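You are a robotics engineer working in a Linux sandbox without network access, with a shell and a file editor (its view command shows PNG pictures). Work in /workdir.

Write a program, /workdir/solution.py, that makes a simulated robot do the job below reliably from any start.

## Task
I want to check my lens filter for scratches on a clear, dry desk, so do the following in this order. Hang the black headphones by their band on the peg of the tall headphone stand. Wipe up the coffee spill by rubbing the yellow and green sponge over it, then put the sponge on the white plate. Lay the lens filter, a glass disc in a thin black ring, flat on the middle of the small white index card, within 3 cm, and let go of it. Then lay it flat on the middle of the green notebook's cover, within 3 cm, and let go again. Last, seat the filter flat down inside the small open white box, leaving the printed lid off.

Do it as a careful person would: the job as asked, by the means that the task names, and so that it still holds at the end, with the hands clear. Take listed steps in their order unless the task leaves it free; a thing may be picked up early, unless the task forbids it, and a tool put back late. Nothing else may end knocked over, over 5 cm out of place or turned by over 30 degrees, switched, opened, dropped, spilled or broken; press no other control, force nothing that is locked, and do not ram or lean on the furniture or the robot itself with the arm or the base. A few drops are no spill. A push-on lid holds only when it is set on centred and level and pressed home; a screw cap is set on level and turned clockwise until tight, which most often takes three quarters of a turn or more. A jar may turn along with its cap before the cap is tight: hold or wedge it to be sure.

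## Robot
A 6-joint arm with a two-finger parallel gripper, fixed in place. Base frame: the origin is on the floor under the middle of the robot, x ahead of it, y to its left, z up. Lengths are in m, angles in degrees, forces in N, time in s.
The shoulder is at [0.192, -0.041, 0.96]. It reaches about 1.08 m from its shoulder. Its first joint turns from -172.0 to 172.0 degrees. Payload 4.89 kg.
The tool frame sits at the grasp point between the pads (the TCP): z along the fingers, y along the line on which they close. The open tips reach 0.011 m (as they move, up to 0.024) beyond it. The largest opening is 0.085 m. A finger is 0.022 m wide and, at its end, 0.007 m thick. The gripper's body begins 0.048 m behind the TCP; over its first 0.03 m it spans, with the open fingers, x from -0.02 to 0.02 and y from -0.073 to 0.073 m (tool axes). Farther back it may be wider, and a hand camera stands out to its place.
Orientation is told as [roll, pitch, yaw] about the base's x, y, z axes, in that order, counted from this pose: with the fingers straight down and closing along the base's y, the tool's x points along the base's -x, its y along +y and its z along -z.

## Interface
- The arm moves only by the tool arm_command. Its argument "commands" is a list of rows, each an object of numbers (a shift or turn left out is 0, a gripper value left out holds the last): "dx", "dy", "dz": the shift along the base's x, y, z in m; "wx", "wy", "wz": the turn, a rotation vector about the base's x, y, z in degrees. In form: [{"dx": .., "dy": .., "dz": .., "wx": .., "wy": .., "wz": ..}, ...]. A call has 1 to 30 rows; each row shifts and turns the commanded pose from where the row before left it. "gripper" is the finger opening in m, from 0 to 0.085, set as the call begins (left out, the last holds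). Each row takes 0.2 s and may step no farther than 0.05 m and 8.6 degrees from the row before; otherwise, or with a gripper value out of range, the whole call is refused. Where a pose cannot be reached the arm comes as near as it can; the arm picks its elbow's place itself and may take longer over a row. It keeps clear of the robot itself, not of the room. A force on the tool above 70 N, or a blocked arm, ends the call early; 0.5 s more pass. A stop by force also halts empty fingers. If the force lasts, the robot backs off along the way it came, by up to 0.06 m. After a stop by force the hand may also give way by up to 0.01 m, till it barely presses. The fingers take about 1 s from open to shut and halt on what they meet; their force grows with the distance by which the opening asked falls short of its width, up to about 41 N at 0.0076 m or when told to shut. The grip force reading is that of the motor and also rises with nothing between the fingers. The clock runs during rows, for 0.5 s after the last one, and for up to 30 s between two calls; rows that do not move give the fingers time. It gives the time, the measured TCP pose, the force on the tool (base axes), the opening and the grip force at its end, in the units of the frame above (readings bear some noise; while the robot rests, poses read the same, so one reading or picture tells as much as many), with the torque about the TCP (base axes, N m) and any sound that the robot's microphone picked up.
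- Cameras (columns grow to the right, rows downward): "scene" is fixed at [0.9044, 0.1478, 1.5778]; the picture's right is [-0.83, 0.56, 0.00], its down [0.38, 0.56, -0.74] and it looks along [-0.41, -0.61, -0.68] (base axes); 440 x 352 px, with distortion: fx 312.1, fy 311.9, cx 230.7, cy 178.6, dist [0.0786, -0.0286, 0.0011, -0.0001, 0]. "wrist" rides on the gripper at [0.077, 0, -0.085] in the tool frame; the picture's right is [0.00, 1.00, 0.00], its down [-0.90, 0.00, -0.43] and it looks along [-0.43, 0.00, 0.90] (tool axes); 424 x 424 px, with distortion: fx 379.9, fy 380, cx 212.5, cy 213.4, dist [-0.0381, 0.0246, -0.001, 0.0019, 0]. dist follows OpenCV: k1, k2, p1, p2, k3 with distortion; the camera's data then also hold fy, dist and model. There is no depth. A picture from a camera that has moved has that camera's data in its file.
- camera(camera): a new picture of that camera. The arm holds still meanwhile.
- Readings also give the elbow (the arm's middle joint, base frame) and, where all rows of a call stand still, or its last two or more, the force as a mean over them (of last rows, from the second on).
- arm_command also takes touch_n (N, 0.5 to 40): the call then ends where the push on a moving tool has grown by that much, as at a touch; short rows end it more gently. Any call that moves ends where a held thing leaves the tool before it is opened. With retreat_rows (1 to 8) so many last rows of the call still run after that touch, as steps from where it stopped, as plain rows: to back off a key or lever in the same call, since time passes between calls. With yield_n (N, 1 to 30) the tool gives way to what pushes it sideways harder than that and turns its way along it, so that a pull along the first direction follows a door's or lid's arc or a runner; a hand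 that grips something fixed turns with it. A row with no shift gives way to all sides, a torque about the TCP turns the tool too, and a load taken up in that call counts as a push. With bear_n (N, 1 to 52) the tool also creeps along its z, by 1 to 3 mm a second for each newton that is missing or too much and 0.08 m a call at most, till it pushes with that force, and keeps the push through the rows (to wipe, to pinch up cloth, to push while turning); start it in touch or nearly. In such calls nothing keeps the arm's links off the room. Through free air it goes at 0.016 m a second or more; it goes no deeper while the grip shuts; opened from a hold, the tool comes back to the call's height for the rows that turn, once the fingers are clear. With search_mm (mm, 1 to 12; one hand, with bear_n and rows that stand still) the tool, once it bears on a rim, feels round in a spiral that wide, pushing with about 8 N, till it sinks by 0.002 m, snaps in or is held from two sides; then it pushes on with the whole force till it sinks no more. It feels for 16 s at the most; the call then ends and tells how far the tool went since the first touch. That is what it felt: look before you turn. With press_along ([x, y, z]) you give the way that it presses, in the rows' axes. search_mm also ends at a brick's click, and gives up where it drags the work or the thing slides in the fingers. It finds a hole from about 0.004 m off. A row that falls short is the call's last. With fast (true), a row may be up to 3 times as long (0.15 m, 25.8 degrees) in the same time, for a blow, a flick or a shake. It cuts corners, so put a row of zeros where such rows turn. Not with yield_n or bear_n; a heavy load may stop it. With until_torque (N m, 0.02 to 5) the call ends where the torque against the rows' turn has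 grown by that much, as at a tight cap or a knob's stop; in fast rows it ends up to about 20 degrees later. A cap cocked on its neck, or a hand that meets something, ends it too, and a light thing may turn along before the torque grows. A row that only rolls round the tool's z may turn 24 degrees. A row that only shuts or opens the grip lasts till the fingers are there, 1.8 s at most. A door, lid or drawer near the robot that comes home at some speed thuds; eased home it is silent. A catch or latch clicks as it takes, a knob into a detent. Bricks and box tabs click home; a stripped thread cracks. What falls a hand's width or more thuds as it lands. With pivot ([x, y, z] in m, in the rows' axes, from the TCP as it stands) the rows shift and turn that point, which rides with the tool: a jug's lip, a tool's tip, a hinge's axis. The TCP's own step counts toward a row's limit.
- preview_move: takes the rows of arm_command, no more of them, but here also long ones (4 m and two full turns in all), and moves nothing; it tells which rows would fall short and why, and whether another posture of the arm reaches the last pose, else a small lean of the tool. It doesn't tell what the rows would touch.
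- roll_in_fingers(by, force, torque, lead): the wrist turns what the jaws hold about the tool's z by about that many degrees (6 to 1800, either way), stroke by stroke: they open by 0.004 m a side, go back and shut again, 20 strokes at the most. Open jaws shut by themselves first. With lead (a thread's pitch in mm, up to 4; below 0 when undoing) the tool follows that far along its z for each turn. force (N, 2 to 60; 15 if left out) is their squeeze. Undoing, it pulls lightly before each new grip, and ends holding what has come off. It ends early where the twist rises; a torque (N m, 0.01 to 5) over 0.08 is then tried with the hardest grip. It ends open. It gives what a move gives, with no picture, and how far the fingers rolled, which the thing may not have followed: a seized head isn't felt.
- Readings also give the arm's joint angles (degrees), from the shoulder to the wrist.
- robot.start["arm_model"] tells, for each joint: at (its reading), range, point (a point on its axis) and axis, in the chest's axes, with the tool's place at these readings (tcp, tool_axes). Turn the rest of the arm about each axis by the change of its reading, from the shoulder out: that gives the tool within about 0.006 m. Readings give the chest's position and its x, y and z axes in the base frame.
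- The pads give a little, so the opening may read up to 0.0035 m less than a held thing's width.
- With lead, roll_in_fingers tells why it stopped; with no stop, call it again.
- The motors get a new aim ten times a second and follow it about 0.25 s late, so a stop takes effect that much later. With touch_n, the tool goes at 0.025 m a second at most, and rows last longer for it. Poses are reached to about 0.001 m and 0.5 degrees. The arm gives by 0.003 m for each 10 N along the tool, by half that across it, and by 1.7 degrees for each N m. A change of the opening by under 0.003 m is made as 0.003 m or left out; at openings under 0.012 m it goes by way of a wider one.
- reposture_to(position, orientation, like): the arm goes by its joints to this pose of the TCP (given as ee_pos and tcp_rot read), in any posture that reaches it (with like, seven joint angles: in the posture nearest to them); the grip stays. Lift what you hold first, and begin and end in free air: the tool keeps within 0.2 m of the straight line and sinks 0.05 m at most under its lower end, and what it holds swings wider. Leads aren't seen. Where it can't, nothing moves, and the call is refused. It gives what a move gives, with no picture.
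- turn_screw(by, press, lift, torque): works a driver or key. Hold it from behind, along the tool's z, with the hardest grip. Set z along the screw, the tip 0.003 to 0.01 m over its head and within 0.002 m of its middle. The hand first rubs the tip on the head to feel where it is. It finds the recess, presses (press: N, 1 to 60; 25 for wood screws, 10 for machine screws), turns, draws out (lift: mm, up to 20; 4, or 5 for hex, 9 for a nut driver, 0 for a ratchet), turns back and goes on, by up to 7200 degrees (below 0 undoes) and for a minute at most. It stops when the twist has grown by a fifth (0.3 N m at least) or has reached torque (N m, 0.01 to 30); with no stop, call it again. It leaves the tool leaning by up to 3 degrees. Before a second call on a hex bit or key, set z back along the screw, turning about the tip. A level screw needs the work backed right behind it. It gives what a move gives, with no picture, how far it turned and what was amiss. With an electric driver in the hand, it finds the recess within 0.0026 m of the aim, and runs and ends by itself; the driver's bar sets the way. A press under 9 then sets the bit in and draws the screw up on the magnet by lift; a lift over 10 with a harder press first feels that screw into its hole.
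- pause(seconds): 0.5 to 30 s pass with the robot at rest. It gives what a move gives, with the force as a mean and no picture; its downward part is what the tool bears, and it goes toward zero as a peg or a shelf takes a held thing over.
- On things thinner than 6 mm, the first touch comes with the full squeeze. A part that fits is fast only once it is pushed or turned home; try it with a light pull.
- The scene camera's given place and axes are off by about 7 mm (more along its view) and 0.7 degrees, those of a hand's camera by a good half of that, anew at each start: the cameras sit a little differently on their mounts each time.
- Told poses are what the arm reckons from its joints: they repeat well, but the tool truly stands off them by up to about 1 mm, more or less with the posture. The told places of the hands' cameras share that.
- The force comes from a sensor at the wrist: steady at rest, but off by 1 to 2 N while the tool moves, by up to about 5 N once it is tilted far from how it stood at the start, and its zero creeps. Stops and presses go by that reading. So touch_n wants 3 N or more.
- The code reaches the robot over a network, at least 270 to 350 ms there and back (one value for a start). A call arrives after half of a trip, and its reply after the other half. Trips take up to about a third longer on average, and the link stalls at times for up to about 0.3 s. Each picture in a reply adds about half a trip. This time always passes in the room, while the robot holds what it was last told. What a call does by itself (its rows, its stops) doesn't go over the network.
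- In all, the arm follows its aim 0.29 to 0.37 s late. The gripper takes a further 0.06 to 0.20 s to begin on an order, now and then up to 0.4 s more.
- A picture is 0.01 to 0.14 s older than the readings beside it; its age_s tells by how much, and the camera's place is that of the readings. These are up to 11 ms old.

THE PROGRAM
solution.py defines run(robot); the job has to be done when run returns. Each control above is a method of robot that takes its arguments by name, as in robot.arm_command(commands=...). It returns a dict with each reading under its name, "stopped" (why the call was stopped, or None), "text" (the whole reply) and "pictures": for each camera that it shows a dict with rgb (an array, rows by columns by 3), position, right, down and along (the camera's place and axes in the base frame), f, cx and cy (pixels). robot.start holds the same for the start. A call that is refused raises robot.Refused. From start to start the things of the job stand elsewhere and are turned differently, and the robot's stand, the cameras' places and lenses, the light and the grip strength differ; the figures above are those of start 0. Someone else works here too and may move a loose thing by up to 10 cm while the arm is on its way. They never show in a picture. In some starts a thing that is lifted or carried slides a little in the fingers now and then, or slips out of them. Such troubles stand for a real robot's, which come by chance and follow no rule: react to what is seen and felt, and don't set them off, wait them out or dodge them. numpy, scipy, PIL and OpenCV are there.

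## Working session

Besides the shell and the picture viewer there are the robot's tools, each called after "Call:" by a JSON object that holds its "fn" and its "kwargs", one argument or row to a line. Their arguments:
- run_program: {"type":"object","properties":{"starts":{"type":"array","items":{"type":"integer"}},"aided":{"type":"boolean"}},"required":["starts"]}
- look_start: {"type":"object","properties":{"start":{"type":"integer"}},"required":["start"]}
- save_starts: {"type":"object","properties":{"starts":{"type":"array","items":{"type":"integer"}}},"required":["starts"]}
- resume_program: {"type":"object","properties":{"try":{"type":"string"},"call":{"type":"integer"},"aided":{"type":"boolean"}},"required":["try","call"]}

Start 0 reads:
time: 0.0
ee_pos: [0.0539, -0.4709, 1.1744]
tcp_rot: [0.0, 0.0, 0.0]
contact_force: [0.0, 0.0, 0.0]
moment: [0.0, 0.0, 0.0]
finger_gap: 0.0851
gripper_force: 0.1
joint angles: [-107.3, -5.2, 0.0, 90.4, 85.1, 90.0, -107.3]
elbow: [0.0781, 0.0351, 1.383]
chest position: [0.0001, -0.0001, 0.9599]
chest axes: [[1.0, 0.0002, 0.0], [-0.0002, 1.0, 0.0], [0.0, 0.0, 1.0]]
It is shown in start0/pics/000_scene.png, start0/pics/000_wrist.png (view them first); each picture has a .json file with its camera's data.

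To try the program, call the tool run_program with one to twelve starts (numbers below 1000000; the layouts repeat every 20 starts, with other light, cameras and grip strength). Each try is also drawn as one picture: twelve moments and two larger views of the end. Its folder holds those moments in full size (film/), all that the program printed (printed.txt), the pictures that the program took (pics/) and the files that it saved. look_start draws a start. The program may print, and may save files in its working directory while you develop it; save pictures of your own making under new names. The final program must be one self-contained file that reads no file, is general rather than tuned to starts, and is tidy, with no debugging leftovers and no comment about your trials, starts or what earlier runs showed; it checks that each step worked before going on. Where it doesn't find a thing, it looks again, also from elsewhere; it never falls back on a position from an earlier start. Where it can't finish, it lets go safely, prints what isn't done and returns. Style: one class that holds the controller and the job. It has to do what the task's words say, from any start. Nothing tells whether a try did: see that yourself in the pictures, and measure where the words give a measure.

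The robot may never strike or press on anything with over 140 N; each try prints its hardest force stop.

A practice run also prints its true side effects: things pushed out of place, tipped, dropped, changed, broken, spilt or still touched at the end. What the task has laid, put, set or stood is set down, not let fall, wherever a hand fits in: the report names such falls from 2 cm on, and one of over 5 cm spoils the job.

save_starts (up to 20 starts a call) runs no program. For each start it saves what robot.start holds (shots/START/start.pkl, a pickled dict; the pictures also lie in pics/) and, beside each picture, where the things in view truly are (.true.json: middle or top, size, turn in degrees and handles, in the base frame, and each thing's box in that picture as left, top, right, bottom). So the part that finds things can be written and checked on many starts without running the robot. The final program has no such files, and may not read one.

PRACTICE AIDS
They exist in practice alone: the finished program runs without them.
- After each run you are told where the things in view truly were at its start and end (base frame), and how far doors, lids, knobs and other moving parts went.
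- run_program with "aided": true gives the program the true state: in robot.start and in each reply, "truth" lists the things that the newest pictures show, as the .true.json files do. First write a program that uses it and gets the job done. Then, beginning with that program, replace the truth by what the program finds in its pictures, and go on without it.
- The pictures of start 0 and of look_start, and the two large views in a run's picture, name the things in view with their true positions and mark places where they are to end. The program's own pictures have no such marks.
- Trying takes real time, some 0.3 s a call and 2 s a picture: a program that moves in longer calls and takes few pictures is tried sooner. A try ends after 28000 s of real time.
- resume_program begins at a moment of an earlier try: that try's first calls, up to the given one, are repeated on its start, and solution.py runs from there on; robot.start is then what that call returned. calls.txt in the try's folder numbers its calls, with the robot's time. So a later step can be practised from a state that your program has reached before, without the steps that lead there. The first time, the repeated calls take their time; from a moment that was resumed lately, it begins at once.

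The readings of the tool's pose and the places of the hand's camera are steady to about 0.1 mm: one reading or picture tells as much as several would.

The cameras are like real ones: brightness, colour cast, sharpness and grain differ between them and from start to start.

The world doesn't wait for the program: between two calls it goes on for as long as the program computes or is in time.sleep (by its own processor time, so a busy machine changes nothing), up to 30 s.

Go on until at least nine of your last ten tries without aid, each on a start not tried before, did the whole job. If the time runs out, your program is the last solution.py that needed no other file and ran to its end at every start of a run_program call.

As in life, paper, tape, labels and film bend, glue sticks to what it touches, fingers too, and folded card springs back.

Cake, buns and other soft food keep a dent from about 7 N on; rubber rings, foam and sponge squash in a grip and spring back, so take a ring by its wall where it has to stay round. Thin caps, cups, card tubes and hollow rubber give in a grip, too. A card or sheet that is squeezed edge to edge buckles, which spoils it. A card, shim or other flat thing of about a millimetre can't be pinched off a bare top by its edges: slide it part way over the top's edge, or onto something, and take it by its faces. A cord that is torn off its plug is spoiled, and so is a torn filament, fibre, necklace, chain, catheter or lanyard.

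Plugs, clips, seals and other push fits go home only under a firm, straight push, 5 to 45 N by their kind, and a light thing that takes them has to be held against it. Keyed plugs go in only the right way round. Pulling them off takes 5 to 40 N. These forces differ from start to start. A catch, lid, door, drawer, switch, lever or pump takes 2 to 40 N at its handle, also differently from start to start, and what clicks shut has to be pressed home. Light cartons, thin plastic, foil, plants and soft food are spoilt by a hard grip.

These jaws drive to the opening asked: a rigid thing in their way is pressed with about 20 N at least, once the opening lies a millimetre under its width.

```bash
cd /workdir; ls -laR . | head -50; cat start0/pics/*.json; nproc; free -g; python3 -c "import cv2, scipy, numpy; print(cv2.__version__, scipy.__version__, numpy.__version__)"; python3 --version; pip list 2>/dev/null
```

```text
.:
total 16
drwxr-xr-x  4 agent agent 4096 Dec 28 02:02 .
drwxr-xr-x 22 root  root  4096 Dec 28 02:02 ..
drwxr-xr-x  2 agent agent 4096 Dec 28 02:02 pics
drwxr-xr-x  3 agent agent 4096 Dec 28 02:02 start0

./pics:
total 8
drwxr-xr-x 2 agent agent 4096 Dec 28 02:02 .
drwxr-xr-x 4 agent agent 4096 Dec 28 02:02 ..

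./start0:
total 12
drwxr-xr-x 3 agent agent 4096 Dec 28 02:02 .
drwxr-xr-x 4 agent agent 4096 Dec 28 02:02 ..
drwxr-xr-x 2 agent agent 4096 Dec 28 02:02 pics

./start0/pics:
total 588
drwxr-xr-x 2 agent agent   4096 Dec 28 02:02 .
drwxr-xr-x 3 agent agent   4096 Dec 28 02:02 ..
-rw-r--r-- 1 agent agent    277 Jan  1  1970 000_scene.json
-rw-r--r-- 1 agent agent 266278 Jan  1  1970 000_scene.png
-rw-r--r-- 1 agent agent    274 Jan  1  1970 000_wrist.json
-rw-r--r-- 1 agent agent 312144 Jan  1  1970 000_wrist.png
{"position": [0.9044, 0.1478, 1.5778], "right": [-0.8301, 0.5577, 0.0], "down": [0.3778, 0.5623, -0.7356], "along": [-0.4102, -0.6106, -0.6774], "f": 312.1, "cx": 230.7, "cy": 178.6, "fy": 311.9, "dist": [0.0786, -0.0286, 0.0011, -0.0001, 0], "model": "radial", "age_s": 0.031}{"position": [-0.0236, -0.4715, 1.2595], "right": [-0.001, 1.0, 0.0015], "down": [0.9027, 0.0002, 0.4303], "along": [0.4303, 0.0018, -0.9027], "f": 379.9, "cx": 212.5, "cy": 213.4, "fy": 380.0, "dist": [-0.0381, 0.0246, -0.001, 0.0019, 0], "model": "radial", "age_s": 0.046}2
               total        used        free      shared  buff/cache   available
Mem:               3           0           3           0           0           3
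Swap:              0           0           0
4.12.0 1.16.1 2.3.5
Python 3.13.15
```

View /workdir/start0/pics/000_scene.png

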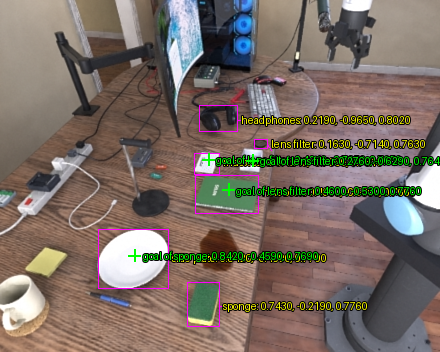

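View /workdir/start0/pics/000_wrist.png

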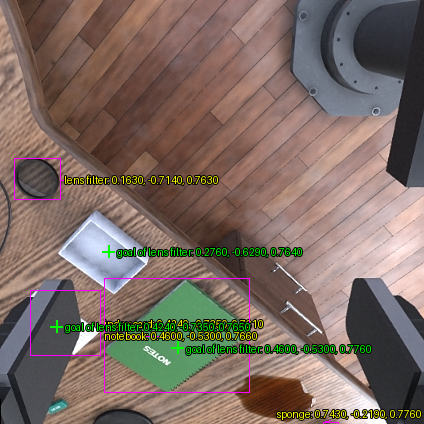

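Call:
{"fn": "save_starts", "kwargs": {
  "starts": [0,1,2,3,4,5,6,7,8,9,10,11,12,13,14,15,16,17,18,19]
}}

```text
shots/0: start.pkl, pics/000_scene.true.json, pics/000_wrist.true.json
shots/1: start.pkl, pics/000_scene.true.json, pics/000_wrist.true.json
shots/2: start.pkl, pics/000_scene.true.json, pics/000_wrist.true.json
shots/3: start.pkl, pics/000_scene.true.json, pics/000_wrist.true.json
shots/4: start.pkl, pics/000_scene.true.json, pics/000_wrist.true.json
shots/5: start.pkl, pics/000_scene.true.json, pics/000_wrist.true.json
shots/6: start.pkl, pics/000_scene.true.json, pics/000_wrist.true.json
shots/7: start.pkl, pics/000_scene.true.json, pics/000_wrist.true.json
shots/8: start.pkl, pics/000_scene.true.json, pics/000_wrist.true.json
shots/9: start.pkl, pics/000_scene.true.json, pics/000_wrist.true.json
shots/10: start.pkl, pics/000_scene.true.json, pics/000_wrist.true.json
shots/11: start.pkl, pics/000_scene.true.json, pics/000_wrist.true.json
shots/12: start.pkl, pics/000_scene.true.json, pics/000_wrist.true.json
shots/13: start.pkl, pics/000_scene.true.json, pics/000_wrist.true.json
shots/14: start.pkl, pics/000_scene.true.json, pics/000_wrist.true.json
shots/15: start.pkl, pics/000_scene.true.json, pics/000_wrist.true.json
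shots/16: start.pkl, pics/000_scene.true.json, pics/000_wrist.true.json
shots/17: start.pkl, pics/000_scene.true.json, pics/000_wrist.true.json
shots/18: start.pkl, pics/000_scene.true.json, pics/000_wrist.true.json
shots/19: start.pkl, pics/000_scene.true.json, pics/000_wrist.true.json
```

```bash
cd /workdir; ls -R shots/0; cat shots/0/pics/000_scene.true.json; echo; cat shots/0/pics/000_wrist.true.json; python3 -c "
import pickle
s=pickle.load(open('shots/0/start.pkl','rb'))
for k,v in s.items():
    if k=='pictures':
        for c,p in v.items():
            print(c,{a:(b if a!='rgb' else b.shape) for a,b in p.items()})
    else: print(k,':',v)
"
```

```text
shots/0:
pics
start.pkl

shots/0/pics:
000_scene.json
000_scene.png
000_scene.true.json
000_wrist.json
000_wrist.png
000_wrist.true.json
{"time_s": 0.0, "things": [{"name": "headphones", "centre": [0.219, -0.965, 0.802], "size": [0.218, 0.187, 0.085], "yaw": -135.0, "tilt": 0, "foot_top_z": [0.759, 0.846], "box": [199, 105, 237, 131]}, {"name": "headphone stand", "top": [0.704, -0.648, 1.036], "size": [0.022, 0.072], "yaw": -135.0}, {"name": "sponge", "centre": [0.743, -0.219, 0.776], "corners": [[0.732, -0.272, 0.763], [0.795, -0.209, 0.763], [0.753, -0.166, 0.763], [0.69, -0.23, 0.789]], "top_z": 0.792, "box": [187, 282, 219, 326]}, {"name": "side plate", "centre": [0.842, -0.459, 0.77], "size": [0.2, 0.197, 0.02], "yaw": -135.0, "tilt": 0, "foot_top_z": [0.76, 0.78], "box": [98, 229, 168, 288]}, {"name": "lens filter", "centre": [0.163, -0.714, 0.763], "size": [0.06, 0.058, 0.007], "yaw": -135.0, "tilt": 0, "foot_top_z": [0.76, 0.767], "box": [254, 139, 267, 148]}, {"name": "index card", "centre": [0.424, -0.735, 0.761], "size": [0.127, 0.076, 0.002], "yaw": -135.0, "tilt": 0, "foot_top_z": [0.759, 0.763], "box":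 [194, 153, 219, 174]}, {"name": "notebook", "centre": [0.46, -0.53, 0.766], "size": [0.155, 0.21, 0.013], "yaw": -135.0, "tilt": 0, "foot_top_z": [0.76, 0.773], "box": [195, 175, 258, 213]}, {"name": "lens box", "top": [0.276, -0.629, 0.764], "size": [0.098, 0.073], "yaw": -135.0}]}
{"time_s": 0.0, "things": [{"name": "headphones", "centre": [0.219, -0.965, 0.802], "size": [0.218, 0.187, 0.085], "yaw": -135.0, "tilt": 0, "foot_top_z": [0.759, 0.846]}, {"name": "headphone stand", "top": [0.704, -0.648, 1.036], "size": [0.022, 0.072], "yaw": -135.0}, {"name": "sponge", "centre": [0.743, -0.219, 0.776], "corners": [[0.732, -0.272, 0.763], [0.795, -0.209, 0.763], [0.753, -0.166, 0.763], [0.69, -0.23, 0.789]], "top_z": 0.792, "box": [323, 422, 338, 427]}, {"name": "side plate", "centre": [0.842, -0.459, 0.77], "size": [0.2, 0.197, 0.02], "yaw": -135.0, "tilt": 0, "foot_top_z": [0.76, 0.78]}, {"name": "lens filter", "centre": [0.163, -0.714, 0.763], "size": [0.06, 0.058, 0.007], "yaw": -135.0, "tilt": 0, "foot_top_z": [0.76, 0.767], "box": [14, 158, 60, 199]}, {"name": "index card", "centre": [0.424, -0.735, 0.761], "size": [0.127, 0.076, 0.002], "yaw": -135.0, "tilt": 0, "foot_top_z": [0.759, 0.763], "box": [30, 290, 100, 355]}, {"name": "notebook", "centre": [0.46, -0.53, 0.766], "size": [0.155, 0.21, 0.013], "yaw": -135.0, "tilt": 0, "foot_top_z": [0.76, 0.773], "box": [104, 278, 249, 392]}, {"name": "lens box", "top": [0.276, -0.629, 0.764], "size": [0.098, 0.073], "yaw": -135.0}]}stopped : None
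text : time: 0.0
ee_pos: [0.0539, -0.4709, 1.1744]
tcp_rot: [0.0, 0.0, 0.0]
contact_force: [0.0, 0.0, 0.0]
moment: [0.0, 0.0, 0.0]
finger_gap: 0.0851
gripper_force: 0.1
joint angles: [-107.3, -5.2, 0.0, 90.4, 85.1, 90.0, -107.3]
elbow: [0.0781, 0.0351, 1.383]
chest position: [0.0001, -0.0001, 0.9599]
chest axes: [[1.0, 0.0002, 0.0], [-0.0002, 1.0, 0.0], [0.0, 0.0, 1.0]]
time : 0.0
ee_pos : [0.0539, -0.4709, 1.1744]
tcp_rot : [0.0, 0.0, 0.0]
contact_force : [0.0, 0.0, 0.0]
moment : [0.0, 0.0, 0.0]
finger_gap : 0.0851
gripper_force : 0.1
joint angles : [-107.3, -5.2, 0.0, 90.4, 85.1, 90.0, -107.3]
elbow : [0.0781, 0.0351, 1.383]
chest position : [0.0001, -0.0001, 0.9599]
chest axes : [[1.0, 0.0002, 0.0], [-0.0002, 1.0, 0.0], [0.0, 0.0, 1.0]]
scene {'position': array([0.9044, 0.1478, 1.5778]), 'right': array([-0.8301,  0.5577,  0.    ]), 'down': array([ 0.3778,  0.5623, -0.7356]), 'along': array([-0.4102, -0.6106, -0.6774]), 'f': 312.1, 'cx': 230.7, 'cy': 178.6, 'fy': 311.9, 'dist': array([ 0.0786, -0.0286,  0.0011, -0.0001,  0.    ]), 'model': 'radial', 'age_s': 0.031, 'rgb': (352, 440, 3)}
wrist {'position': array([-0.0236, -0.4715,  1.2595]), 'right': array([-0.001 ,  1.    ,  0.0015]), 'down': array([9.027e-01, 2.000e-04, 4.303e-01]), 'along': array([ 0.4303,  0.0018, -0.9027]), 'f': 379.9, 'cx': 212.5, 'cy': 213.4, 'fy': 380.0, 'dist': array([-0.0381,  0.0246, -0.001 ,  0.0019,  0.    ]), 'model': 'radial', 'age_s': 0.046, 'rgb': (424, 424, 3)}
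arm_model : {'at': [-107.3, -5.24, 0.0, 90.39, 85.12, 90.03, -107.3], 'range': [[-170.0, 170.0], [-95.0, 112.0], [0.0, 0.0], [2.0, 164.0], [-66.0, 273.0], [-170.0, 170.0], [-175.0, 175.0]], 'point': [[0.06, 0.0, 0.0], [0.1918, -0.041, 0.0], [0.1918, -0.041, 0.0], [0.0782, 0.035, 0.4232], [-0.0379, -0.3379, 0.4564], [0.0834, -0.3757, 0.4564], [0.0536, -0.4711, 0.3563]], 'axis': [[0.0, 0.0, 1.0], [0.9548, -0.2973, 0.0], [0.0, 0.0, 0.0], [0.9548, -0.2973, 0.0], [-0.9548, 0.2973, 0.0], [0.2973, 0.9548, 0.0005], [-0.0003, 0.0006, -1.0]], 'slides': [False, False, False, False, False, False, False], 'tcp': [0.0536, -0.471, 0.2143], 'tool_axes': [[-1.0, -0.0001, 0.0003], [-0.0001, 1.0, 0.0006], [-0.0003, 0.0006, -1.0]]}
```

```bash
cd /workdir; mkdir -p tmp; cat > tools.py <<'E'
import pickle, json, numpy as np, cv2
def load(s):
    st=pickle.load(open(f'/workdir/shots/{s}/start.pkl','rb'))
    tr=json.load(open(f'/workdir/shots/{s}/pics/000_scene.true.json'))['things']
    return st,{t['name']:t for t in tr}
def save(p,rgb): cv2.imwrite(p,np.ascontiguousarray(rgb[...,::-1]))
def mosaic(ims,n,scale=1.0,labels=None):
    out=[]
    for i,im in enumerate(ims):
        im=cv2.resize(im,None,fx=scale,fy=scale,interpolation=cv2.INTER_CUBIC if scale>1 else cv2.INTER_AREA)
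        im=np.ascontiguousarray(im)
        if labels is not None: cv2.putText(im,str(labels[i]),(4,18),0,0.6,(255,255,0),2)
        out.append(im)
    H=max(i.shape[0] for i in out);W=max(i.shape[1] for i in out)
    m=np.zeros((H*((len(out)+n-1)//n),W*n,3),np.uint8)
    for i,im in enumerate(out):
        m[H*(i//n):H*(i//n)+im.shape[0],W*(i%n):W*(i%n)+im.shape[1]]=im
    return m
E
python3 -c "
from tools import *
for g in range(4):
    ss=list(range(g*5,g*5+5))
ims=[load(s)[0]['pictures']['scene']['rgb'] for s in range(20)]
for g in range(4):
    save(f'tmp/sc{g}.png',mosaic(ims[g*6:g*6+6],3,1.4,range(g*6,g*6+6)))
ims=[load(s)[0]['pictures']['wrist']['rgb'] for s in range(20)]
save('tmp/wr.png',mosaic(ims,5,0.8,range(20)))
for s in range(20):
    st,t=load(s)
    print(s,st['ee_pos'],st['tcp_rot'],st['chest position'],st['joint angles'],st['pictures']['scene']['position'],st['pictures']['scene']['rgb'].shape,st['pictures']['wrist']['rgb'].shape,st['pictures']['wrist']['f'])
    for n,v in t.items(): print('    ',{a:b for a,b in v.items() if a not in('box','corners')})
"
```

```text
0 [0.0539, -0.4709, 1.1744] [0.0, 0.0, 0.0] [0.0001, -0.0001, 0.9599] [-107.3, -5.2, 0.0, 90.4, 85.1, 90.0, -107.3] [0.9044 0.1478 1.5778] (352, 440, 3) (424, 424, 3) 379.9
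     {'name': 'headphones', 'centre': [0.219, -0.965, 0.802], 'size': [0.218, 0.187, 0.085], 'yaw': -135.0, 'tilt': 0, 'foot_top_z': [0.759, 0.846]}
     {'name': 'headphone stand', 'top': [0.704, -0.648, 1.036], 'size': [0.022, 0.072], 'yaw': -135.0}
     {'name': 'sponge', 'centre': [0.743, -0.219, 0.776], 'top_z': 0.792}
     {'name': 'side plate', 'centre': [0.842, -0.459, 0.77], 'size': [0.2, 0.197, 0.02], 'yaw': -135.0, 'tilt': 0, 'foot_top_z': [0.76, 0.78]}
     {'name': 'lens filter', 'centre': [0.163, -0.714, 0.763], 'size': [0.06, 0.058, 0.007], 'yaw': -135.0, 'tilt': 0, 'foot_top_z': [0.76, 0.767]}
     {'name': 'index card', 'centre': [0.424, -0.735, 0.761], 'size': [0.127, 0.076, 0.002], 'yaw': -135.0, 'tilt': 0, 'foot_top_z': [0.759, 0.763]}
     {'name': 'notebook', 'centre': [0.46, -0.53, 0.766], 'size': [0.155, 0.21, 0.013], 'yaw': -135.0, 'tilt': 0, 'foot_top_z': [0.76, 0.773]}
     {'name': 'lens box', 'top': [0.276, -0.629, 0.764], 'size': [0.098, 0.073], 'yaw': -135.0}
1 [0.5945, 0.0244, 1.167] [0.0, 0.0, -0.1] [-0.0001, 0.0, 0.9601] [-11.9, 3.6, 0.0, 82.7, 86.3, 90.0, -11.8] [ 1.1859 -0.119   1.7192] (352, 440, 3) (424, 424, 3) 379.9
     {'name': 'headphones', 'centre': [0.29, -0.824, 0.802], 'size': [0.218, 0.187, 0.085], 'yaw': -135.0, 'tilt': 0, 'foot_top_z': [0.759, 0.846]}
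     {'name': 'headphone stand', 'top': [0.775, -0.506, 1.036], 'size': [0.022, 0.072], 'yaw': -135.0}
     {'name': 'sponge', 'centre': [0.793, -0.045, 0.776], 'top_z': 0.792}
     {'name': 'side plate', 'centre': [0.854, -0.313, 0.77], 'size': [0.2, 0.197, 0.02], 'yaw': -37.0, 'tilt': 0, 'foot_top_z': [0.76, 0.78]}
     {'name': 'lens filter', 'centre': [0.31, -0.599, 0.763], 'size': [0.06, 0.058, 0.007], 'yaw': -82.0, 'tilt': 0, 'foot_top_z': [0.76, 0.767]}
     {'name': 'index card', 'centre': [0.495, -0.594, 0.761], 'size': [0.127, 0.076, 0.002], 'yaw': -135.0, 'tilt': 0, 'foot_top_z': [0.759, 0.763]}
     {'name': 'notebook', 'centre': [0.505, -0.336, 0.766], 'size': [0.155, 0.21, 0.013], 'yaw': -62.0, 'tilt': 0, 'foot_top_z': [0.76, 0.773]}
     {'name': 'lens box', 'top': [0.414, -0.523, 0.764], 'size': [0.098, 0.073], 'yaw': 132.0}
2 [0.2288, -0.4726, 1.1515] [0.1, -0.1, -0.1] [-0.0001, 0.0001, 0.96] [-85.9, -1.1, 0.0, 89.8, 88.7, 89.9, -85.8] [0.8317 0.0695 1.6809] (352, 440, 3) (424, 424, 3) 379.9
     {'name': 'headphones', 'centre': [0.113, -0.859, 0.802], 'size': [0.218, 0.187, 0.085], 'yaw': -135.0, 'tilt': 0, 'foot_top_z': [0.759, 0.846]}
     {'name': 'headphone stand', 'top': [0.598, -0.542, 1.036], 'size': [0.022, 0.072], 'yaw': -135.0}
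     {'name': 'sponge', 'centre': [0.574, -0.137, 0.776], 'top_z': 0.792}
     {'name': 'side plate', 'centre': [0.672, -0.317, 0.77], 'size': [0.2, 0.197, 0.02], 'yaw': -47.0, 'tilt': 0, 'foot_top_z': [0.76, 0.78]}
     {'name': 'lens filter', 'centre': [0.017, -0.642, 0.763], 'size': [0.06, 0.058, 0.007], 'yaw': 127.0, 'tilt': 0, 'foot_top_z': [0.76, 0.767]}
     {'name': 'index card', 'centre': [0.276, -0.59, 0.761], 'size': [0.127, 0.076, 0.002], 'yaw': 100.0, 'tilt': 0, 'foot_top_z': [0.759, 0.763]}
     {'name': 'notebook', 'centre': [0.395, -0.391, 0.766], 'size': [0.155, 0.21, 0.013], 'yaw': 72.0, 'tilt': 0, 'foot_top_z': [0.76, 0.773]}
     {'name': 'lens box', 'top': [0.151, -0.472, 0.764], 'size': [0.098, 0.073], 'yaw': -158.0}
     {'name': 'filter box', 'centre': [0.151, -0.472, 0.775], 'size': [0.104, 0.079, 0.031], 'yaw': -158.0, 'tilt': 0, 'foot_top_z': [0.76, 0.791]}
3 [0.1888, -0.4351, 1.1914] [-0.1, 0.0, 0.0] [-0.0, -0.0, 0.9599] [-90.7, -7.5, 0.0, 89.8, 82.5, 90.0, -90.7] [-0.4637 -0.4748  1.6977] (352, 440, 3) (424, 424, 3) 379.9
     {'name': 'headphones', 'centre': [0.113, -0.93, 0.802], 'size': [0.218, 0.187, 0.085], 'yaw': -135.0, 'tilt': 0, 'foot_top_z': [0.759, 0.846]}
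     {'name': 'headphone stand', 'top': [0.598, -0.612, 1.036], 'size': [0.022, 0.072], 'yaw': -135.0}
     {'name': 'sponge', 'centre': [0.709, -0.138, 0.776], 'top_z': 0.792}
     {'name': 'side plate', 'centre': [0.709, -0.438, 0.77], 'size': [0.2, 0.197, 0.02], 'yaw': 145.0, 'tilt': 0, 'foot_top_z': [0.76, 0.78]}
     {'name': 'lens filter', 'centre': [0.084, -0.684, 0.763], 'size': [0.06, 0.058, 0.007], 'yaw': 118.0, 'tilt': 0, 'foot_top_z': [0.76, 0.767]}
     {'name': 'index card', 'centre': [0.318, -0.7, 0.761], 'size': [0.127, 0.076, 0.002], 'yaw': -135.0, 'tilt': 0, 'foot_top_z': [0.759, 0.763]}
     {'name': 'notebook', 'centre': [0.384, -0.517, 0.766], 'size': [0.155, 0.21, 0.013], 'yaw': 138.0, 'tilt': 0, 'foot_top_z': [0.76, 0.773]}
     {'name': 'lens box', 'top': [0.224, -0.636, 0.764], 'size': [0.098, 0.073], 'yaw': -123.0}
4 [0.574, -0.1715, 1.1383] [0.0, 0.0, 0.1] [0.0001, -0.0, 0.9602] [-32.8, 4.4, 0.0, 86.1, 90.5, 90.0, -32.8] [-0.4053 -0.6782  1.6803] (352, 440, 3) (424, 424, 3) 379.9
     {'name': 'headphones', 'centre': [0.149, -0.824, 0.802], 'size': [0.218, 0.187, 0.085], 'yaw': -135.0, 'tilt': 0, 'foot_top_z': [0.759, 0.846]}
     {'name': 'headphone stand', 'top': [0.634, -0.506, 1.036], 'size': [0.022, 0.072], 'yaw': -135.0}
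     {'name': 'sponge', 'centre': [0.598, -0.032, 0.776], 'top_z': 0.792}
     {'name': 'side plate', 'centre': [0.771, -0.318, 0.77], 'size': [0.2, 0.197, 0.02], 'yaw': -135.0, 'tilt': 0, 'foot_top_z': [0.76, 0.78]}
     {'name': 'lens filter', 'centre': [0.033, -0.63, 0.763], 'size': [0.06, 0.058, 0.007], 'yaw': -58.0, 'tilt': 0, 'foot_top_z': [0.76, 0.767]}
     {'name': 'index card', 'centre': [0.309, -0.532, 0.761], 'size': [0.127, 0.076, 0.002], 'yaw': -126.0, 'tilt': 0, 'foot_top_z': [0.759, 0.763]}
     {'name': 'notebook', 'centre': [0.418, -0.343, 0.766], 'size': [0.155, 0.21, 0.013], 'yaw': -30.0, 'tilt': 0, 'foot_top_z': [0.76, 0.773]}
     {'name': 'lens box', 'top': [0.187, -0.478, 0.764], 'size': [0.098, 0.073], 'yaw': 27.0}
5 [0.5023, -0.2487, 1.1752] [0.0, 0.0, 0.0] [-0.0, 0.0, 0.9601] [-44.7, -0.2, 0.0, 85.5, 85.3, 90.0, -44.7] [-0.178  -0.8928  1.7245] (352, 440, 3) (424, 424, 3) 379.9
     {'name': 'headphones', 'centre': [0.29, -0.895, 0.802], 'size': [0.218, 0.187, 0.085], 'yaw': -135.0, 'tilt': 0, 'foot_top_z': [0.759, 0.846]}
     {'name': 'headphone stand', 'top': [0.775, -0.577, 1.036], 'size': [0.022, 0.072], 'yaw': -135.0}
     {'name': 'sponge', 'centre': [0.839, -0.027, 0.776], 'top_z': 0.792}
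     {'name': 'side plate', 'centre': [0.912, -0.389, 0.77], 'size': [0.2, 0.197, 0.02], 'yaw': -135.0, 'tilt': 0, 'foot_top_z': [0.76, 0.78]}
     {'name': 'lens filter', 'centre': [0.218, -0.655, 0.763], 'size': [0.06, 0.058, 0.007], 'yaw': -15.0, 'tilt': 0, 'foot_top_z': [0.76, 0.767]}
     {'name': 'index card', 'centre': [0.477, -0.646, 0.761], 'size': [0.127, 0.076, 0.002], 'yaw': -85.0, 'tilt': 0, 'foot_top_z': [0.759, 0.763]}
     {'name': 'notebook', 'centre': [0.554, -0.513, 0.766], 'size': [0.155, 0.21, 0.013], 'yaw': -134.0, 'tilt': 0, 'foot_top_z': [0.76, 0.773]}
     {'name': 'lens box', 'top': [0.335, -0.514, 0.764], 'size': [0.098, 0.073], 'yaw': -8.0}
6 [0.2903, -0.4177, 1.2026] [0.0, 0.0, 0.0] [-0.0001, -0.0001, 0.96] [-77.4, -3.9, 0.0, 85.1, 81.1, 90.0, -77.4] [ 0.978  -0.1554  1.8287] (352, 440, 3) (424, 424, 3) 379.9
     {'name': 'headphones', 'centre': [0.149, -0.895, 0.802], 'size': [0.218, 0.187, 0.085], 'yaw': -135.0, 'tilt': 0, 'foot_top_z': [0.759, 0.846]}
     {'name': 'headphone stand', 'top': [0.634, -0.577, 1.036], 'size': [0.022, 0.072], 'yaw': -135.0}
     {'name': 'sponge', 'centre': [0.737, -0.124, 0.776], 'top_z': 0.792}
     {'name': 'side plate', 'centre': [0.738, -0.387, 0.77], 'size': [0.2, 0.197, 0.02], 'yaw': 141.0, 'tilt': 0, 'foot_top_z': [0.76, 0.78]}
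     {'name': 'lens filter', 'centre': [0.088, -0.618, 0.763], 'size': [0.06, 0.058, 0.007], 'yaw': 30.0, 'tilt': 0, 'foot_top_z': [0.76, 0.767]}
     {'name': 'index card', 'centre': [0.333, -0.685, 0.761], 'size': [0.127, 0.076, 0.002], 'yaw': -79.0, 'tilt': 0, 'foot_top_z': [0.759, 0.763]}
     {'name': 'notebook', 'centre': [0.335, -0.438, 0.766], 'size': [0.155, 0.21, 0.013], 'yaw': -134.0, 'tilt': 0, 'foot_top_z': [0.76, 0.773]}
     {'name': 'lens box', 'top': [0.214, -0.542, 0.764], 'size': [0.098, 0.073], 'yaw': 66.0}
7 [0.4, -0.4618, 1.134] [0.0, 0.0, 0.0] [0.0, 0.0001, 0.96] [-67.1, 8.9, 0.0, 81.7, 90.6, 90.0, -67.1] [-0.5044 -0.6649  1.4909] (352, 440, 3) (424, 424, 3) 379.9
     {'name': 'headphones', 'centre': [0.184, -0.859, 0.802], 'size': [0.218, 0.187, 0.085], 'yaw': -135.0, 'tilt': 0, 'foot_top_z': [0.759, 0.846]}
     {'name': 'headphone stand', 'centre': [0.672, -0.544, 0.901], 'size': [0.13, 0.13, 0.283], 'yaw': -135.0, 'tilt': 0, 'foot_top_z': [0.76, 1.043]}
     {'name': 'sponge', 'centre': [0.639, -0.054, 0.776], 'top_z': 0.792}
     {'name': 'side plate', 'centre': [0.782, -0.383, 0.77], 'size': [0.2, 0.197, 0.02], 'yaw': 130.0, 'tilt': 0, 'foot_top_z': [0.76, 0.78]}
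     {'name': 'lens filter', 'centre': [0.155, -0.602, 0.763], 'size': [0.06, 0.058, 0.007], 'yaw': -43.0, 'tilt': 0, 'foot_top_z': [0.76, 0.767]}
     {'name': 'index card', 'centre': [0.369, -0.642, 0.761], 'size': [0.127, 0.076, 0.002], 'yaw': 119.0, 'tilt': 0, 'foot_top_z': [0.759, 0.763]}
     {'name': 'notebook', 'centre': [0.504, -0.45, 0.766], 'size': [0.155, 0.21, 0.013], 'yaw': -61.0, 'tilt': 0, 'foot_top_z': [0.76, 0.773]}
     {'name': 'lens box', 'top': [0.291, -0.495, 0.764], 'size': [0.098, 0.073], 'yaw': -51.0}
     {'name': 'filter box', 'centre': [0.291, -0.495, 0.775], 'size': [0.104, 0.079, 0.031], 'yaw': -51.0, 'tilt': 0, 'foot_top_z': [0.76, 0.791]}
8 [0.3544, -0.2557, 1.1606] [-0.1, 0.0, 0.0] [0.0, 0.0, 0.96] [-61.1, -17.0, 0.0, 101.7, 84.8, 90.0, -61.1] [-0.3347 -1.038   1.9687] (352, 440, 3) (424, 424, 3) 379.9
     {'name': 'headphones', 'centre': [0.255, -0.789, 0.802], 'size': [0.218, 0.187, 0.085], 'yaw': -135.0, 'tilt': 0, 'foot_top_z': [0.759, 0.846]}
     {'name': 'headphone stand', 'top': [0.74, -0.471, 1.036], 'size': [0.022, 0.072], 'yaw': -135.0}
     {'name': 'sponge', 'centre': [0.904, -0.006, 0.776], 'top_z': 0.792}
     {'name': 'side plate', 'centre': [0.881, -0.319, 0.77], 'size': [0.2, 0.197, 0.02], 'yaw': 47.0, 'tilt': 0, 'foot_top_z': [0.76, 0.78]}
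     {'name': 'lens filter', 'centre': [0.166, -0.548, 0.763], 'size': [0.06, 0.058, 0.007], 'yaw': -165.0, 'tilt': 0, 'foot_top_z': [0.76, 0.767]}
     {'name': 'index card', 'centre': [0.369, -0.59, 0.761], 'size': [0.127, 0.076, 0.002], 'yaw': 136.0, 'tilt': 0, 'foot_top_z': [0.759, 0.763]}
     {'name': 'notebook', 'centre': [0.516, -0.377, 0.766], 'size': [0.155, 0.21, 0.013], 'yaw': 58.0, 'tilt': 0, 'foot_top_z': [0.76, 0.773]}
     {'name': 'lens box', 'top': [0.293, -0.39, 0.764], 'size': [0.098, 0.073], 'yaw': 40.0}
     {'name': 'filter box', 'centre': [0.293, -0.39, 0.775], 'size': [0.104, 0.079, 0.031], 'yaw': 40.0, 'tilt': 0, 'foot_top_z': [0.76, 0.791]}
9 [0.4912, -0.2712, 1.1958] [0.0, 0.0, 0.1] [-0.0001, 0.0001, 0.96] [-47.4, 0.4, 0.0, 81.9, 82.3, 90.0, -47.5] [0.7808 0.3486 1.5426] (352, 440, 3) (424, 424, 3) 379.9
     {'name': 'headphones', 'centre': [0.286, -0.779, 0.803], 'size': [0.218, 0.187, 0.085], 'yaw': 131.0, 'tilt': 1, 'foot_top_z': [0.758, 0.849]}
     {'name': 'headphone stand', 'top': [0.669, -0.542, 1.036], 'size': [0.022, 0.072], 'yaw': -135.0}
     {'name': 'sponge', 'centre': [0.651, -0.097, 0.776], 'top_z': 0.792}
     {'name': 'side plate', 'centre': [0.77, -0.341, 0.77], 'size': [0.2, 0.197, 0.02], 'yaw': 133.0, 'tilt': 0, 'foot_top_z': [0.76, 0.78]}
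     {'name': 'lens filter', 'centre': [0.138, -0.581, 0.763], 'size': [0.06, 0.058, 0.007], 'yaw': -63.0, 'tilt': 0, 'foot_top_z': [0.76, 0.767]}
     {'name': 'index card', 'centre': [0.389, -0.629, 0.761], 'size': [0.127, 0.076, 0.002], 'yaw': -135.0, 'tilt': 0, 'foot_top_z': [0.759, 0.763]}
     {'name': 'notebook', 'centre': [0.506, -0.399, 0.766], 'size': [0.155, 0.21, 0.013], 'yaw': 59.0, 'tilt': 0, 'foot_top_z': [0.76, 0.773]}
     {'name': 'lens box', 'top': [0.209, -0.496, 0.764], 'size': [0.098, 0.073], 'yaw': 148.0}
10 [0.5309, -0.0226, 1.2294] [0.0, 0.0, 0.0] [0.0, 0.0, 0.9601] [-19.3, -4.1, 0.0, 81.2, 77.1, 90.0, -19.3] [1.2435 0.0109 1.5117] (352, 440, 3) (424, 424, 3) 379.9
     {'name': 'headphones', 'centre': [0.149, -0.753, 0.802], 'size': [0.218, 0.187, 0.085], 'yaw': -135.0, 'tilt': 0, 'foot_top_z': [0.759, 0.846]}
     {'name': 'headphone stand', 'top': [0.634, -0.435, 1.036], 'size': [0.022, 0.072], 'yaw': -135.0}
     {'name': 'sponge', 'centre': [0.688, 0.062, 0.776], 'top_z': 0.792}
     {'name': 'side plate', 'centre': [0.717, -0.212, 0.77], 'size': [0.2, 0.197, 0.02], 'yaw': 142.0, 'tilt': 0, 'foot_top_z': [0.76, 0.78]}
     {'name': 'lens filter', 'centre': [0.069, -0.486, 0.763], 'size': [0.06, 0.058, 0.007], 'yaw': -66.0, 'tilt': 0, 'foot_top_z': [0.76, 0.767]}
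     {'name': 'index card', 'centre': [0.292, -0.534, 0.761], 'size': [0.127, 0.076, 0.002], 'yaw': -167.0, 'tilt': 0, 'foot_top_z': [0.759, 0.763]}
     {'name': 'notebook', 'centre': [0.408, -0.282, 0.766], 'size': [0.155, 0.21, 0.013], 'yaw': -164.0, 'tilt': 0, 'foot_top_z': [0.76, 0.773]}
     {'name': 'lens box', 'top': [0.192, -0.383, 0.764], 'size': [0.098, 0.073], 'yaw': 101.0}
11 [0.1576, -0.4324, 1.1904] [-0.1, 0.0, 0.0] [0.0, -0.0001, 0.9601] [-94.9, -9.0, 0.0, 91.3, 82.4, 90.0, -94.9] [0.4908 0.3987 1.6842] (352, 440, 3) (424, 424, 3) 379.9
     {'name': 'headphones', 'centre': [0.149, -0.824, 0.802], 'size': [0.218, 0.187, 0.085], 'yaw': -135.0, 'tilt': 0, 'foot_top_z': [0.759, 0.846]}
     {'name': 'headphone stand', 'top': [0.634, -0.506, 1.036], 'size': [0.022, 0.072], 'yaw': -135.0}
     {'name': 'sponge', 'centre': [0.657, -0.008, 0.776], 'top_z': 0.792}
     {'name': 'side plate', 'centre': [0.738, -0.336, 0.77], 'size': [0.2, 0.197, 0.02], 'yaw': 133.0, 'tilt': 0, 'foot_top_z': [0.76, 0.78]}
     {'name': 'lens filter', 'centre': [0.04, -0.615, 0.763], 'size': [0.06, 0.058, 0.007], 'yaw': 54.0, 'tilt': 0, 'foot_top_z': [0.76, 0.767]}
     {'name': 'index card', 'centre': [0.354, -0.594, 0.761], 'size': [0.127, 0.076, 0.002], 'yaw': -135.0, 'tilt': 0, 'foot_top_z': [0.759, 0.763]}
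     {'name': 'notebook', 'centre': [0.457, -0.399, 0.766], 'size': [0.155, 0.21, 0.013], 'yaw': 110.0, 'tilt': 0, 'foot_top_z': [0.76, 0.773]}
     {'name': 'lens box', 'top': [0.233, -0.549, 0.764], 'size': [0.098, 0.073], 'yaw': 89.0}
     {'name': 'filter box', 'centre': [0.233, -0.549, 0.775], 'size': [0.104, 0.079, 0.031], 'yaw': 89.0, 'tilt': 0, 'foot_top_z': [0.76, 0.791]}
12 [0.5545, -0.0831, 1.1633] [0.0, -0.1, 0.0] [0.0001, 0.0001, 0.96] [-25.1, -1.2, 0.0, 88.2, 87.1, 89.9, -25.0] [-0.3987 -0.7967  1.6939] (352, 440, 3) (424, 424, 3) 379.9
     {'name': 'headphones', 'centre': [0.149, -0.965, 0.802], 'size': [0.218, 0.187, 0.085], 'yaw': -135.0, 'tilt': 0, 'foot_top_z': [0.759, 0.846]}
     {'name': 'headphone stand', 'top': [0.634, -0.648, 1.036], 'size': [0.022, 0.072], 'yaw': -135.0}
     {'name': 'sponge', 'centre': [0.606, -0.186, 0.776], 'top_z': 0.792}
     {'name': 'side plate', 'centre': [0.754, -0.465, 0.77], 'size': [0.2, 0.197, 0.02], 'yaw': -44.0, 'tilt': 0, 'foot_top_z': [0.76, 0.78]}
     {'name': 'lens filter', 'centre': [0.062, -0.751, 0.763], 'size': [0.06, 0.058, 0.007], 'yaw': 117.0, 'tilt': 0, 'foot_top_z': [0.76, 0.767]}
     {'name': 'index card', 'centre': [0.335, -0.7, 0.761], 'size': [0.127, 0.076, 0.002], 'yaw': -120.0, 'tilt': 0, 'foot_top_z': [0.759, 0.763]}
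     {'name': 'notebook', 'centre': [0.393, -0.481, 0.766], 'size': [0.155, 0.21, 0.013], 'yaw': 47.0, 'tilt': 0, 'foot_top_z': [0.76, 0.773]}
     {'name': 'lens box', 'top': [0.233, -0.572, 0.764], 'size': [0.098, 0.073], 'yaw': 110.0}
13 [0.4152, -0.3711, 1.2361] [-0.1, 0.0, 0.1] [0.0, -0.0, 0.96] [-61.4, 2.0, 0.0, 74.3, 76.4, 90.0, -61.5] [-0.276  -0.7364  1.7555] (352, 440, 3) (424, 424, 3) 379.9
     {'name': 'headphones', 'centre': [0.184, -0.859, 0.802], 'size': [0.218, 0.187, 0.085], 'yaw': -135.0, 'tilt': 0, 'foot_top_z': [0.759, 0.846]}
     {'name': 'headphone stand', 'top': [0.669, -0.542, 1.036], 'size': [0.022, 0.072], 'yaw': -135.0}
     {'name': 'sponge', 'centre': [0.782, -0.081, 0.776], 'top_z': 0.792}
     {'name': 'side plate', 'centre': [0.829, -0.407, 0.77], 'size': [0.2, 0.197, 0.02], 'yaw': 47.0, 'tilt': 0, 'foot_top_z': [0.76, 0.78]}
     {'name': 'lens filter', 'centre': [0.151, -0.583, 0.763], 'size': [0.06, 0.058, 0.007], 'yaw': 114.0, 'tilt': 0, 'foot_top_z': [0.76, 0.767]}
     {'name': 'index card', 'centre': [0.287, -0.659, 0.761], 'size': [0.127, 0.076, 0.002], 'yaw': -45.0, 'tilt': 0, 'foot_top_z': [0.759, 0.763]}
     {'name': 'notebook', 'centre': [0.436, -0.453, 0.766], 'size': [0.155, 0.21, 0.013], 'yaw': -131.0, 'tilt': 0, 'foot_top_z': [0.76, 0.773]}
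     {'name': 'lens box', 'top': [0.254, -0.499, 0.764], 'size': [0.098, 0.073], 'yaw': -81.0}
14 [0.4413, -0.3451, 1.1985] [0.0, 0.1, 0.0] [-0.0001, -0.0001, 0.9602] [-57.2, 1.2, 0.0, 80.6, 81.8, 90.1, -57.2] [-0.5389 -0.3451  1.6341] (352, 440, 3) (424, 424, 3) 379.9
     {'name': 'headphones', 'centre': [0.078, -0.895, 0.802], 'size': [0.218, 0.187, 0.085], 'yaw': -135.0, 'tilt': 0, 'foot_top_z': [0.759, 0.846]}
     {'name': 'headphone stand', 'top': [0.563, -0.577, 1.036], 'size': [0.022, 0.072], 'yaw': -135.0}
     {'name': 'sponge', 'centre': [0.601, -0.148, 0.776], 'top_z': 0.792}
     {'name': 'side plate', 'centre': [0.7, -0.389, 0.77], 'size': [0.2, 0.197, 0.02], 'yaw': -135.0, 'tilt': 0, 'foot_top_z': [0.76, 0.78]}
     {'name': 'lens filter', 'centre': [0.021, -0.643, 0.763], 'size': [0.06, 0.058, 0.007], 'yaw': -135.0, 'tilt': 0, 'foot_top_z': [0.76, 0.767]}
     {'name': 'index card', 'centre': [0.283, -0.665, 0.761], 'size': [0.127, 0.076, 0.002], 'yaw': -135.0, 'tilt': 0, 'foot_top_z': [0.759, 0.763]}
     {'name': 'notebook', 'centre': [0.318, -0.46, 0.766], 'size': [0.155, 0.21, 0.013], 'yaw': -135.0, 'tilt': 0, 'foot_top_z': [0.76, 0.773]}
     {'name': 'lens box', 'top': [0.134, -0.559, 0.764], 'size': [0.098, 0.073], 'yaw': -135.0}
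15 [0.528, -0.2905, 1.1265] [0.0, 0.0, 0.0] [-0.0001, 0.0001, 0.96] [-45.9, 5.7, 0.0, 86.4, 92.1, 90.0, -45.9] [0.688  0.5231 1.9064] (352, 440, 3) (424, 424, 3) 379.9
     {'name': 'headphones', 'centre': [0.637, -0.578, 0.802], 'size': [0.218, 0.187, 0.085], 'yaw': -90.0, 'tilt': 0, 'foot_top_z': [0.759, 0.846]}
     {'name': 'headphone stand', 'top': [0.756, -0.01, 1.036], 'size': [0.022, 0.072], 'yaw': -90.0}
     {'name': 'sponge', 'centre': [0.439, 0.451, 0.776], 'top_z': 0.792}
     {'name': 'side plate', 'centre': [0.682, 0.192, 0.77], 'size': [0.2, 0.197, 0.02], 'yaw': -96.0, 'tilt': 0, 'foot_top_z': [0.76, 0.78]}
     {'name': 'lens filter', 'centre': [0.365, -0.529, 0.763], 'size': [0.06, 0.058, 0.007], 'yaw': 92.0, 'tilt': 0, 'foot_top_z': [0.76, 0.767]}
     {'name': 'index card', 'centre': [0.601, -0.304, 0.761], 'size': [0.127, 0.076, 0.002], 'yaw': 79.0, 'tilt': 0, 'foot_top_z': [0.759, 0.763]}
     {'name': 'notebook', 'centre': [0.572, -0.074, 0.766], 'size': [0.155, 0.21, 0.013], 'yaw': 172.0, 'tilt': 0, 'foot_top_z': [0.76, 0.773]}
     {'name': 'lens box', 'top': [0.476, -0.272, 0.764], 'size': [0.098, 0.073], 'yaw': 177.0}
     {'name': 'filter box', 'centre': [0.476, -0.272, 0.775], 'size': [0.104, 0.079, 0.031], 'yaw': 177.0, 'tilt': 0, 'foot_top_z': [0.76, 0.791]}
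     {'name': 'curved monitor', 'centre': [0.832, -0.616, 1.077], 'handles': [[0.849, -0.614, 1.26]], 'moves': 'turns', 'axis': [-0.14, 0.99, 0.0], 'pivot': [0.909, -0.604, 1.073], 'now': -0.0, 'shut_open': [-8.0, 14.0]}
16 [0.3302, -0.3404, 1.2317] [0.0, 0.0, 0.0] [-0.0, 0.0002, 0.9599] [-69.5, -9.1, 0.0, 85.2, 76.1, 90.0, -69.5] [0.8843 0.3477 1.6138] (352, 440, 3) (424, 424, 3) 379.9
     {'name': 'headphones', 'centre': [0.184, -0.789, 0.802], 'size': [0.218, 0.187, 0.085], 'yaw': -135.0, 'tilt': 0, 'foot_top_z': [0.759, 0.846]}
     {'name': 'headphone stand', 'top': [0.669, -0.471, 1.036], 'size': [0.022, 0.072], 'yaw': -135.0}
     {'name': 'sponge', 'centre': [0.788, -0.061, 0.776], 'top_z': 0.792}
     {'name': 'side plate', 'centre': [0.759, -0.295, 0.77], 'size': [0.2, 0.197, 0.02], 'yaw': 129.0, 'tilt': 0, 'foot_top_z': [0.76, 0.78]}
     {'name': 'lens filter', 'centre': [0.069, -0.594, 0.765], 'size': [0.06, 0.058, 0.007], 'yaw': 22.0, 'tilt': 3, 'foot_top_z': [0.76, 0.77]}
     {'name': 'index card', 'centre': [0.324, -0.543, 0.761], 'size': [0.127, 0.076, 0.002], 'yaw': -103.0, 'tilt': 0, 'foot_top_z': [0.759, 0.763]}
     {'name': 'notebook', 'centre': [0.404, -0.319, 0.766], 'size': [0.155, 0.21, 0.013], 'yaw': -129.0, 'tilt': 0, 'foot_top_z': [0.76, 0.773]}
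     {'name': 'lens box', 'top': [0.207, -0.46, 0.764], 'size': [0.098, 0.073], 'yaw': -152.0}
17 [0.1771, -0.5722, 1.1278] [0.0, 0.0, 0.0] [-0.0, -0.0001, 0.9602] [-91.7, 10.4, 0.0, 80.8, 91.2, 90.0, -91.6] [0.9229 0.1187 1.5314] (352, 440, 3) (424, 424, 3) 379.9
     {'name': 'headphones', 'centre': [0.113, -0.93, 0.802], 'size': [0.218, 0.187, 0.085], 'yaw': -135.0, 'tilt': 0, 'foot_top_z': [0.759, 0.846]}
     {'name': 'headphone stand', 'top': [0.598, -0.612, 1.036], 'size': [0.022, 0.072], 'yaw': -135.0}
     {'name': 'sponge', 'centre': [0.636, -0.184, 0.776], 'top_z': 0.792}
     {'name': 'side plate', 'centre': [0.735, -0.424, 0.77], 'size': [0.2, 0.197, 0.02], 'yaw': -135.0, 'tilt': 0, 'foot_top_z': [0.76, 0.78]}
     {'name': 'lens filter', 'centre': [0.057, -0.679, 0.763], 'size': [0.06, 0.058, 0.007], 'yaw': -135.0, 'tilt': 0, 'foot_top_z': [0.76, 0.767]}
     {'name': 'index card', 'centre': [0.318, -0.7, 0.761], 'size': [0.127, 0.076, 0.002], 'yaw': -135.0, 'tilt': 0, 'foot_top_z': [0.759, 0.763]}
     {'name': 'notebook', 'centre': [0.354, -0.495, 0.766], 'size': [0.155, 0.21, 0.013], 'yaw': -135.0, 'tilt': 0, 'foot_top_z': [0.76, 0.773]}
     {'name': 'lens box', 'top': [0.17, -0.594, 0.764], 'size': [0.098, 0.073], 'yaw': -135.0}
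     {'name': 'filter box', 'centre': [0.17, -0.594, 0.775], 'size': [0.104, 0.079, 0.031], 'yaw': -135.0, 'tilt': 0, 'foot_top_z': [0.76, 0.791]}
18 [0.485, -0.1571, 1.2195] [0.0, 0.0, 0.0] [-0.0, -0.0, 0.9601] [-37.5, -6.9, 0.0, 85.2, 78.3, 90.0, -37.5] [ 1.0606 -0.1953  1.7427] (352, 440, 3) (424, 424, 3) 379.9
     {'name': 'headphones', 'centre': [0.184, -1.001, 0.802], 'size': [0.218, 0.187, 0.085], 'yaw': -135.0, 'tilt': 0, 'foot_top_z': [0.759, 0.846]}
     {'name': 'headphone stand', 'top': [0.669, -0.683, 1.036], 'size': [0.022, 0.072], 'yaw': -135.0}
     {'name': 'sponge', 'centre': [0.714, -0.183, 0.776], 'top_z': 0.792}
     {'name': 'side plate', 'centre': [0.784, -0.532, 0.77], 'size': [0.2, 0.197, 0.02], 'yaw': 134.0, 'tilt': 0, 'foot_top_z': [0.76, 0.78]}
     {'name': 'lens filter', 'centre': [0.118, -0.784, 0.765], 'size': [0.06, 0.058, 0.007], 'yaw': -42.0, 'tilt': 3, 'foot_top_z': [0.759, 0.771]}
     {'name': 'index card', 'centre': [0.345, -0.789, 0.761], 'size': [0.127, 0.076, 0.002], 'yaw': 146.0, 'tilt': 0, 'foot_top_z': [0.759, 0.763]}
     {'name': 'notebook', 'centre': [0.444, -0.561, 0.766], 'size': [0.155, 0.21, 0.013], 'yaw': 78.0, 'tilt': 0, 'foot_top_z': [0.76, 0.773]}
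     {'name': 'lens box', 'top': [0.272, -0.672, 0.764], 'size': [0.098, 0.073], 'yaw': -111.0}
19 [0.0596, -0.4741, 1.2265] [0.1, 0.0, -0.1] [-0.0001, 0.0001, 0.9599] [-106.5, -3.7, 0.0, 81.3, 77.4, 90.0, -106.4] [ 1.0035 -0.3406  1.7889] (352, 440, 3) (424, 424, 3) 379.9
     {'name': 'headphones', 'centre': [0.219, -0.965, 0.802], 'size': [0.218, 0.187, 0.085], 'yaw': -135.0, 'tilt': 0, 'foot_top_z': [0.759, 0.846]}
     {'name': 'headphone stand', 'top': [0.704, -0.648, 1.036], 'size': [0.022, 0.072], 'yaw': -135.0}
     {'name': 'sponge', 'centre': [0.647, -0.197, 0.776], 'top_z': 0.792}
     {'name': 'side plate', 'centre': [0.813, -0.462, 0.77], 'size': [0.2, 0.197, 0.02], 'yaw': 136.0, 'tilt': 0, 'foot_top_z': [0.76, 0.78]}
     {'name': 'lens filter', 'centre': [0.299, -0.736, 0.763], 'size': [0.06, 0.058, 0.007], 'yaw': -156.0, 'tilt': 0, 'foot_top_z': [0.76, 0.767]}
     {'name': 'index card', 'centre': [0.424, -0.735, 0.761], 'size': [0.127, 0.076, 0.002], 'yaw': -135.0, 'tilt': 0, 'foot_top_z': [0.759, 0.763]}
     {'name': 'notebook', 'centre': [0.413, -0.472, 0.766], 'size': [0.155, 0.21, 0.013], 'yaw': -48.0, 'tilt': 0, 'foot_top_z': [0.76, 0.773]}
     {'name': 'lens box', 'top': [0.315, -0.621, 0.764], 'size': [0.098, 0.073], 'yaw': 133.0}
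```

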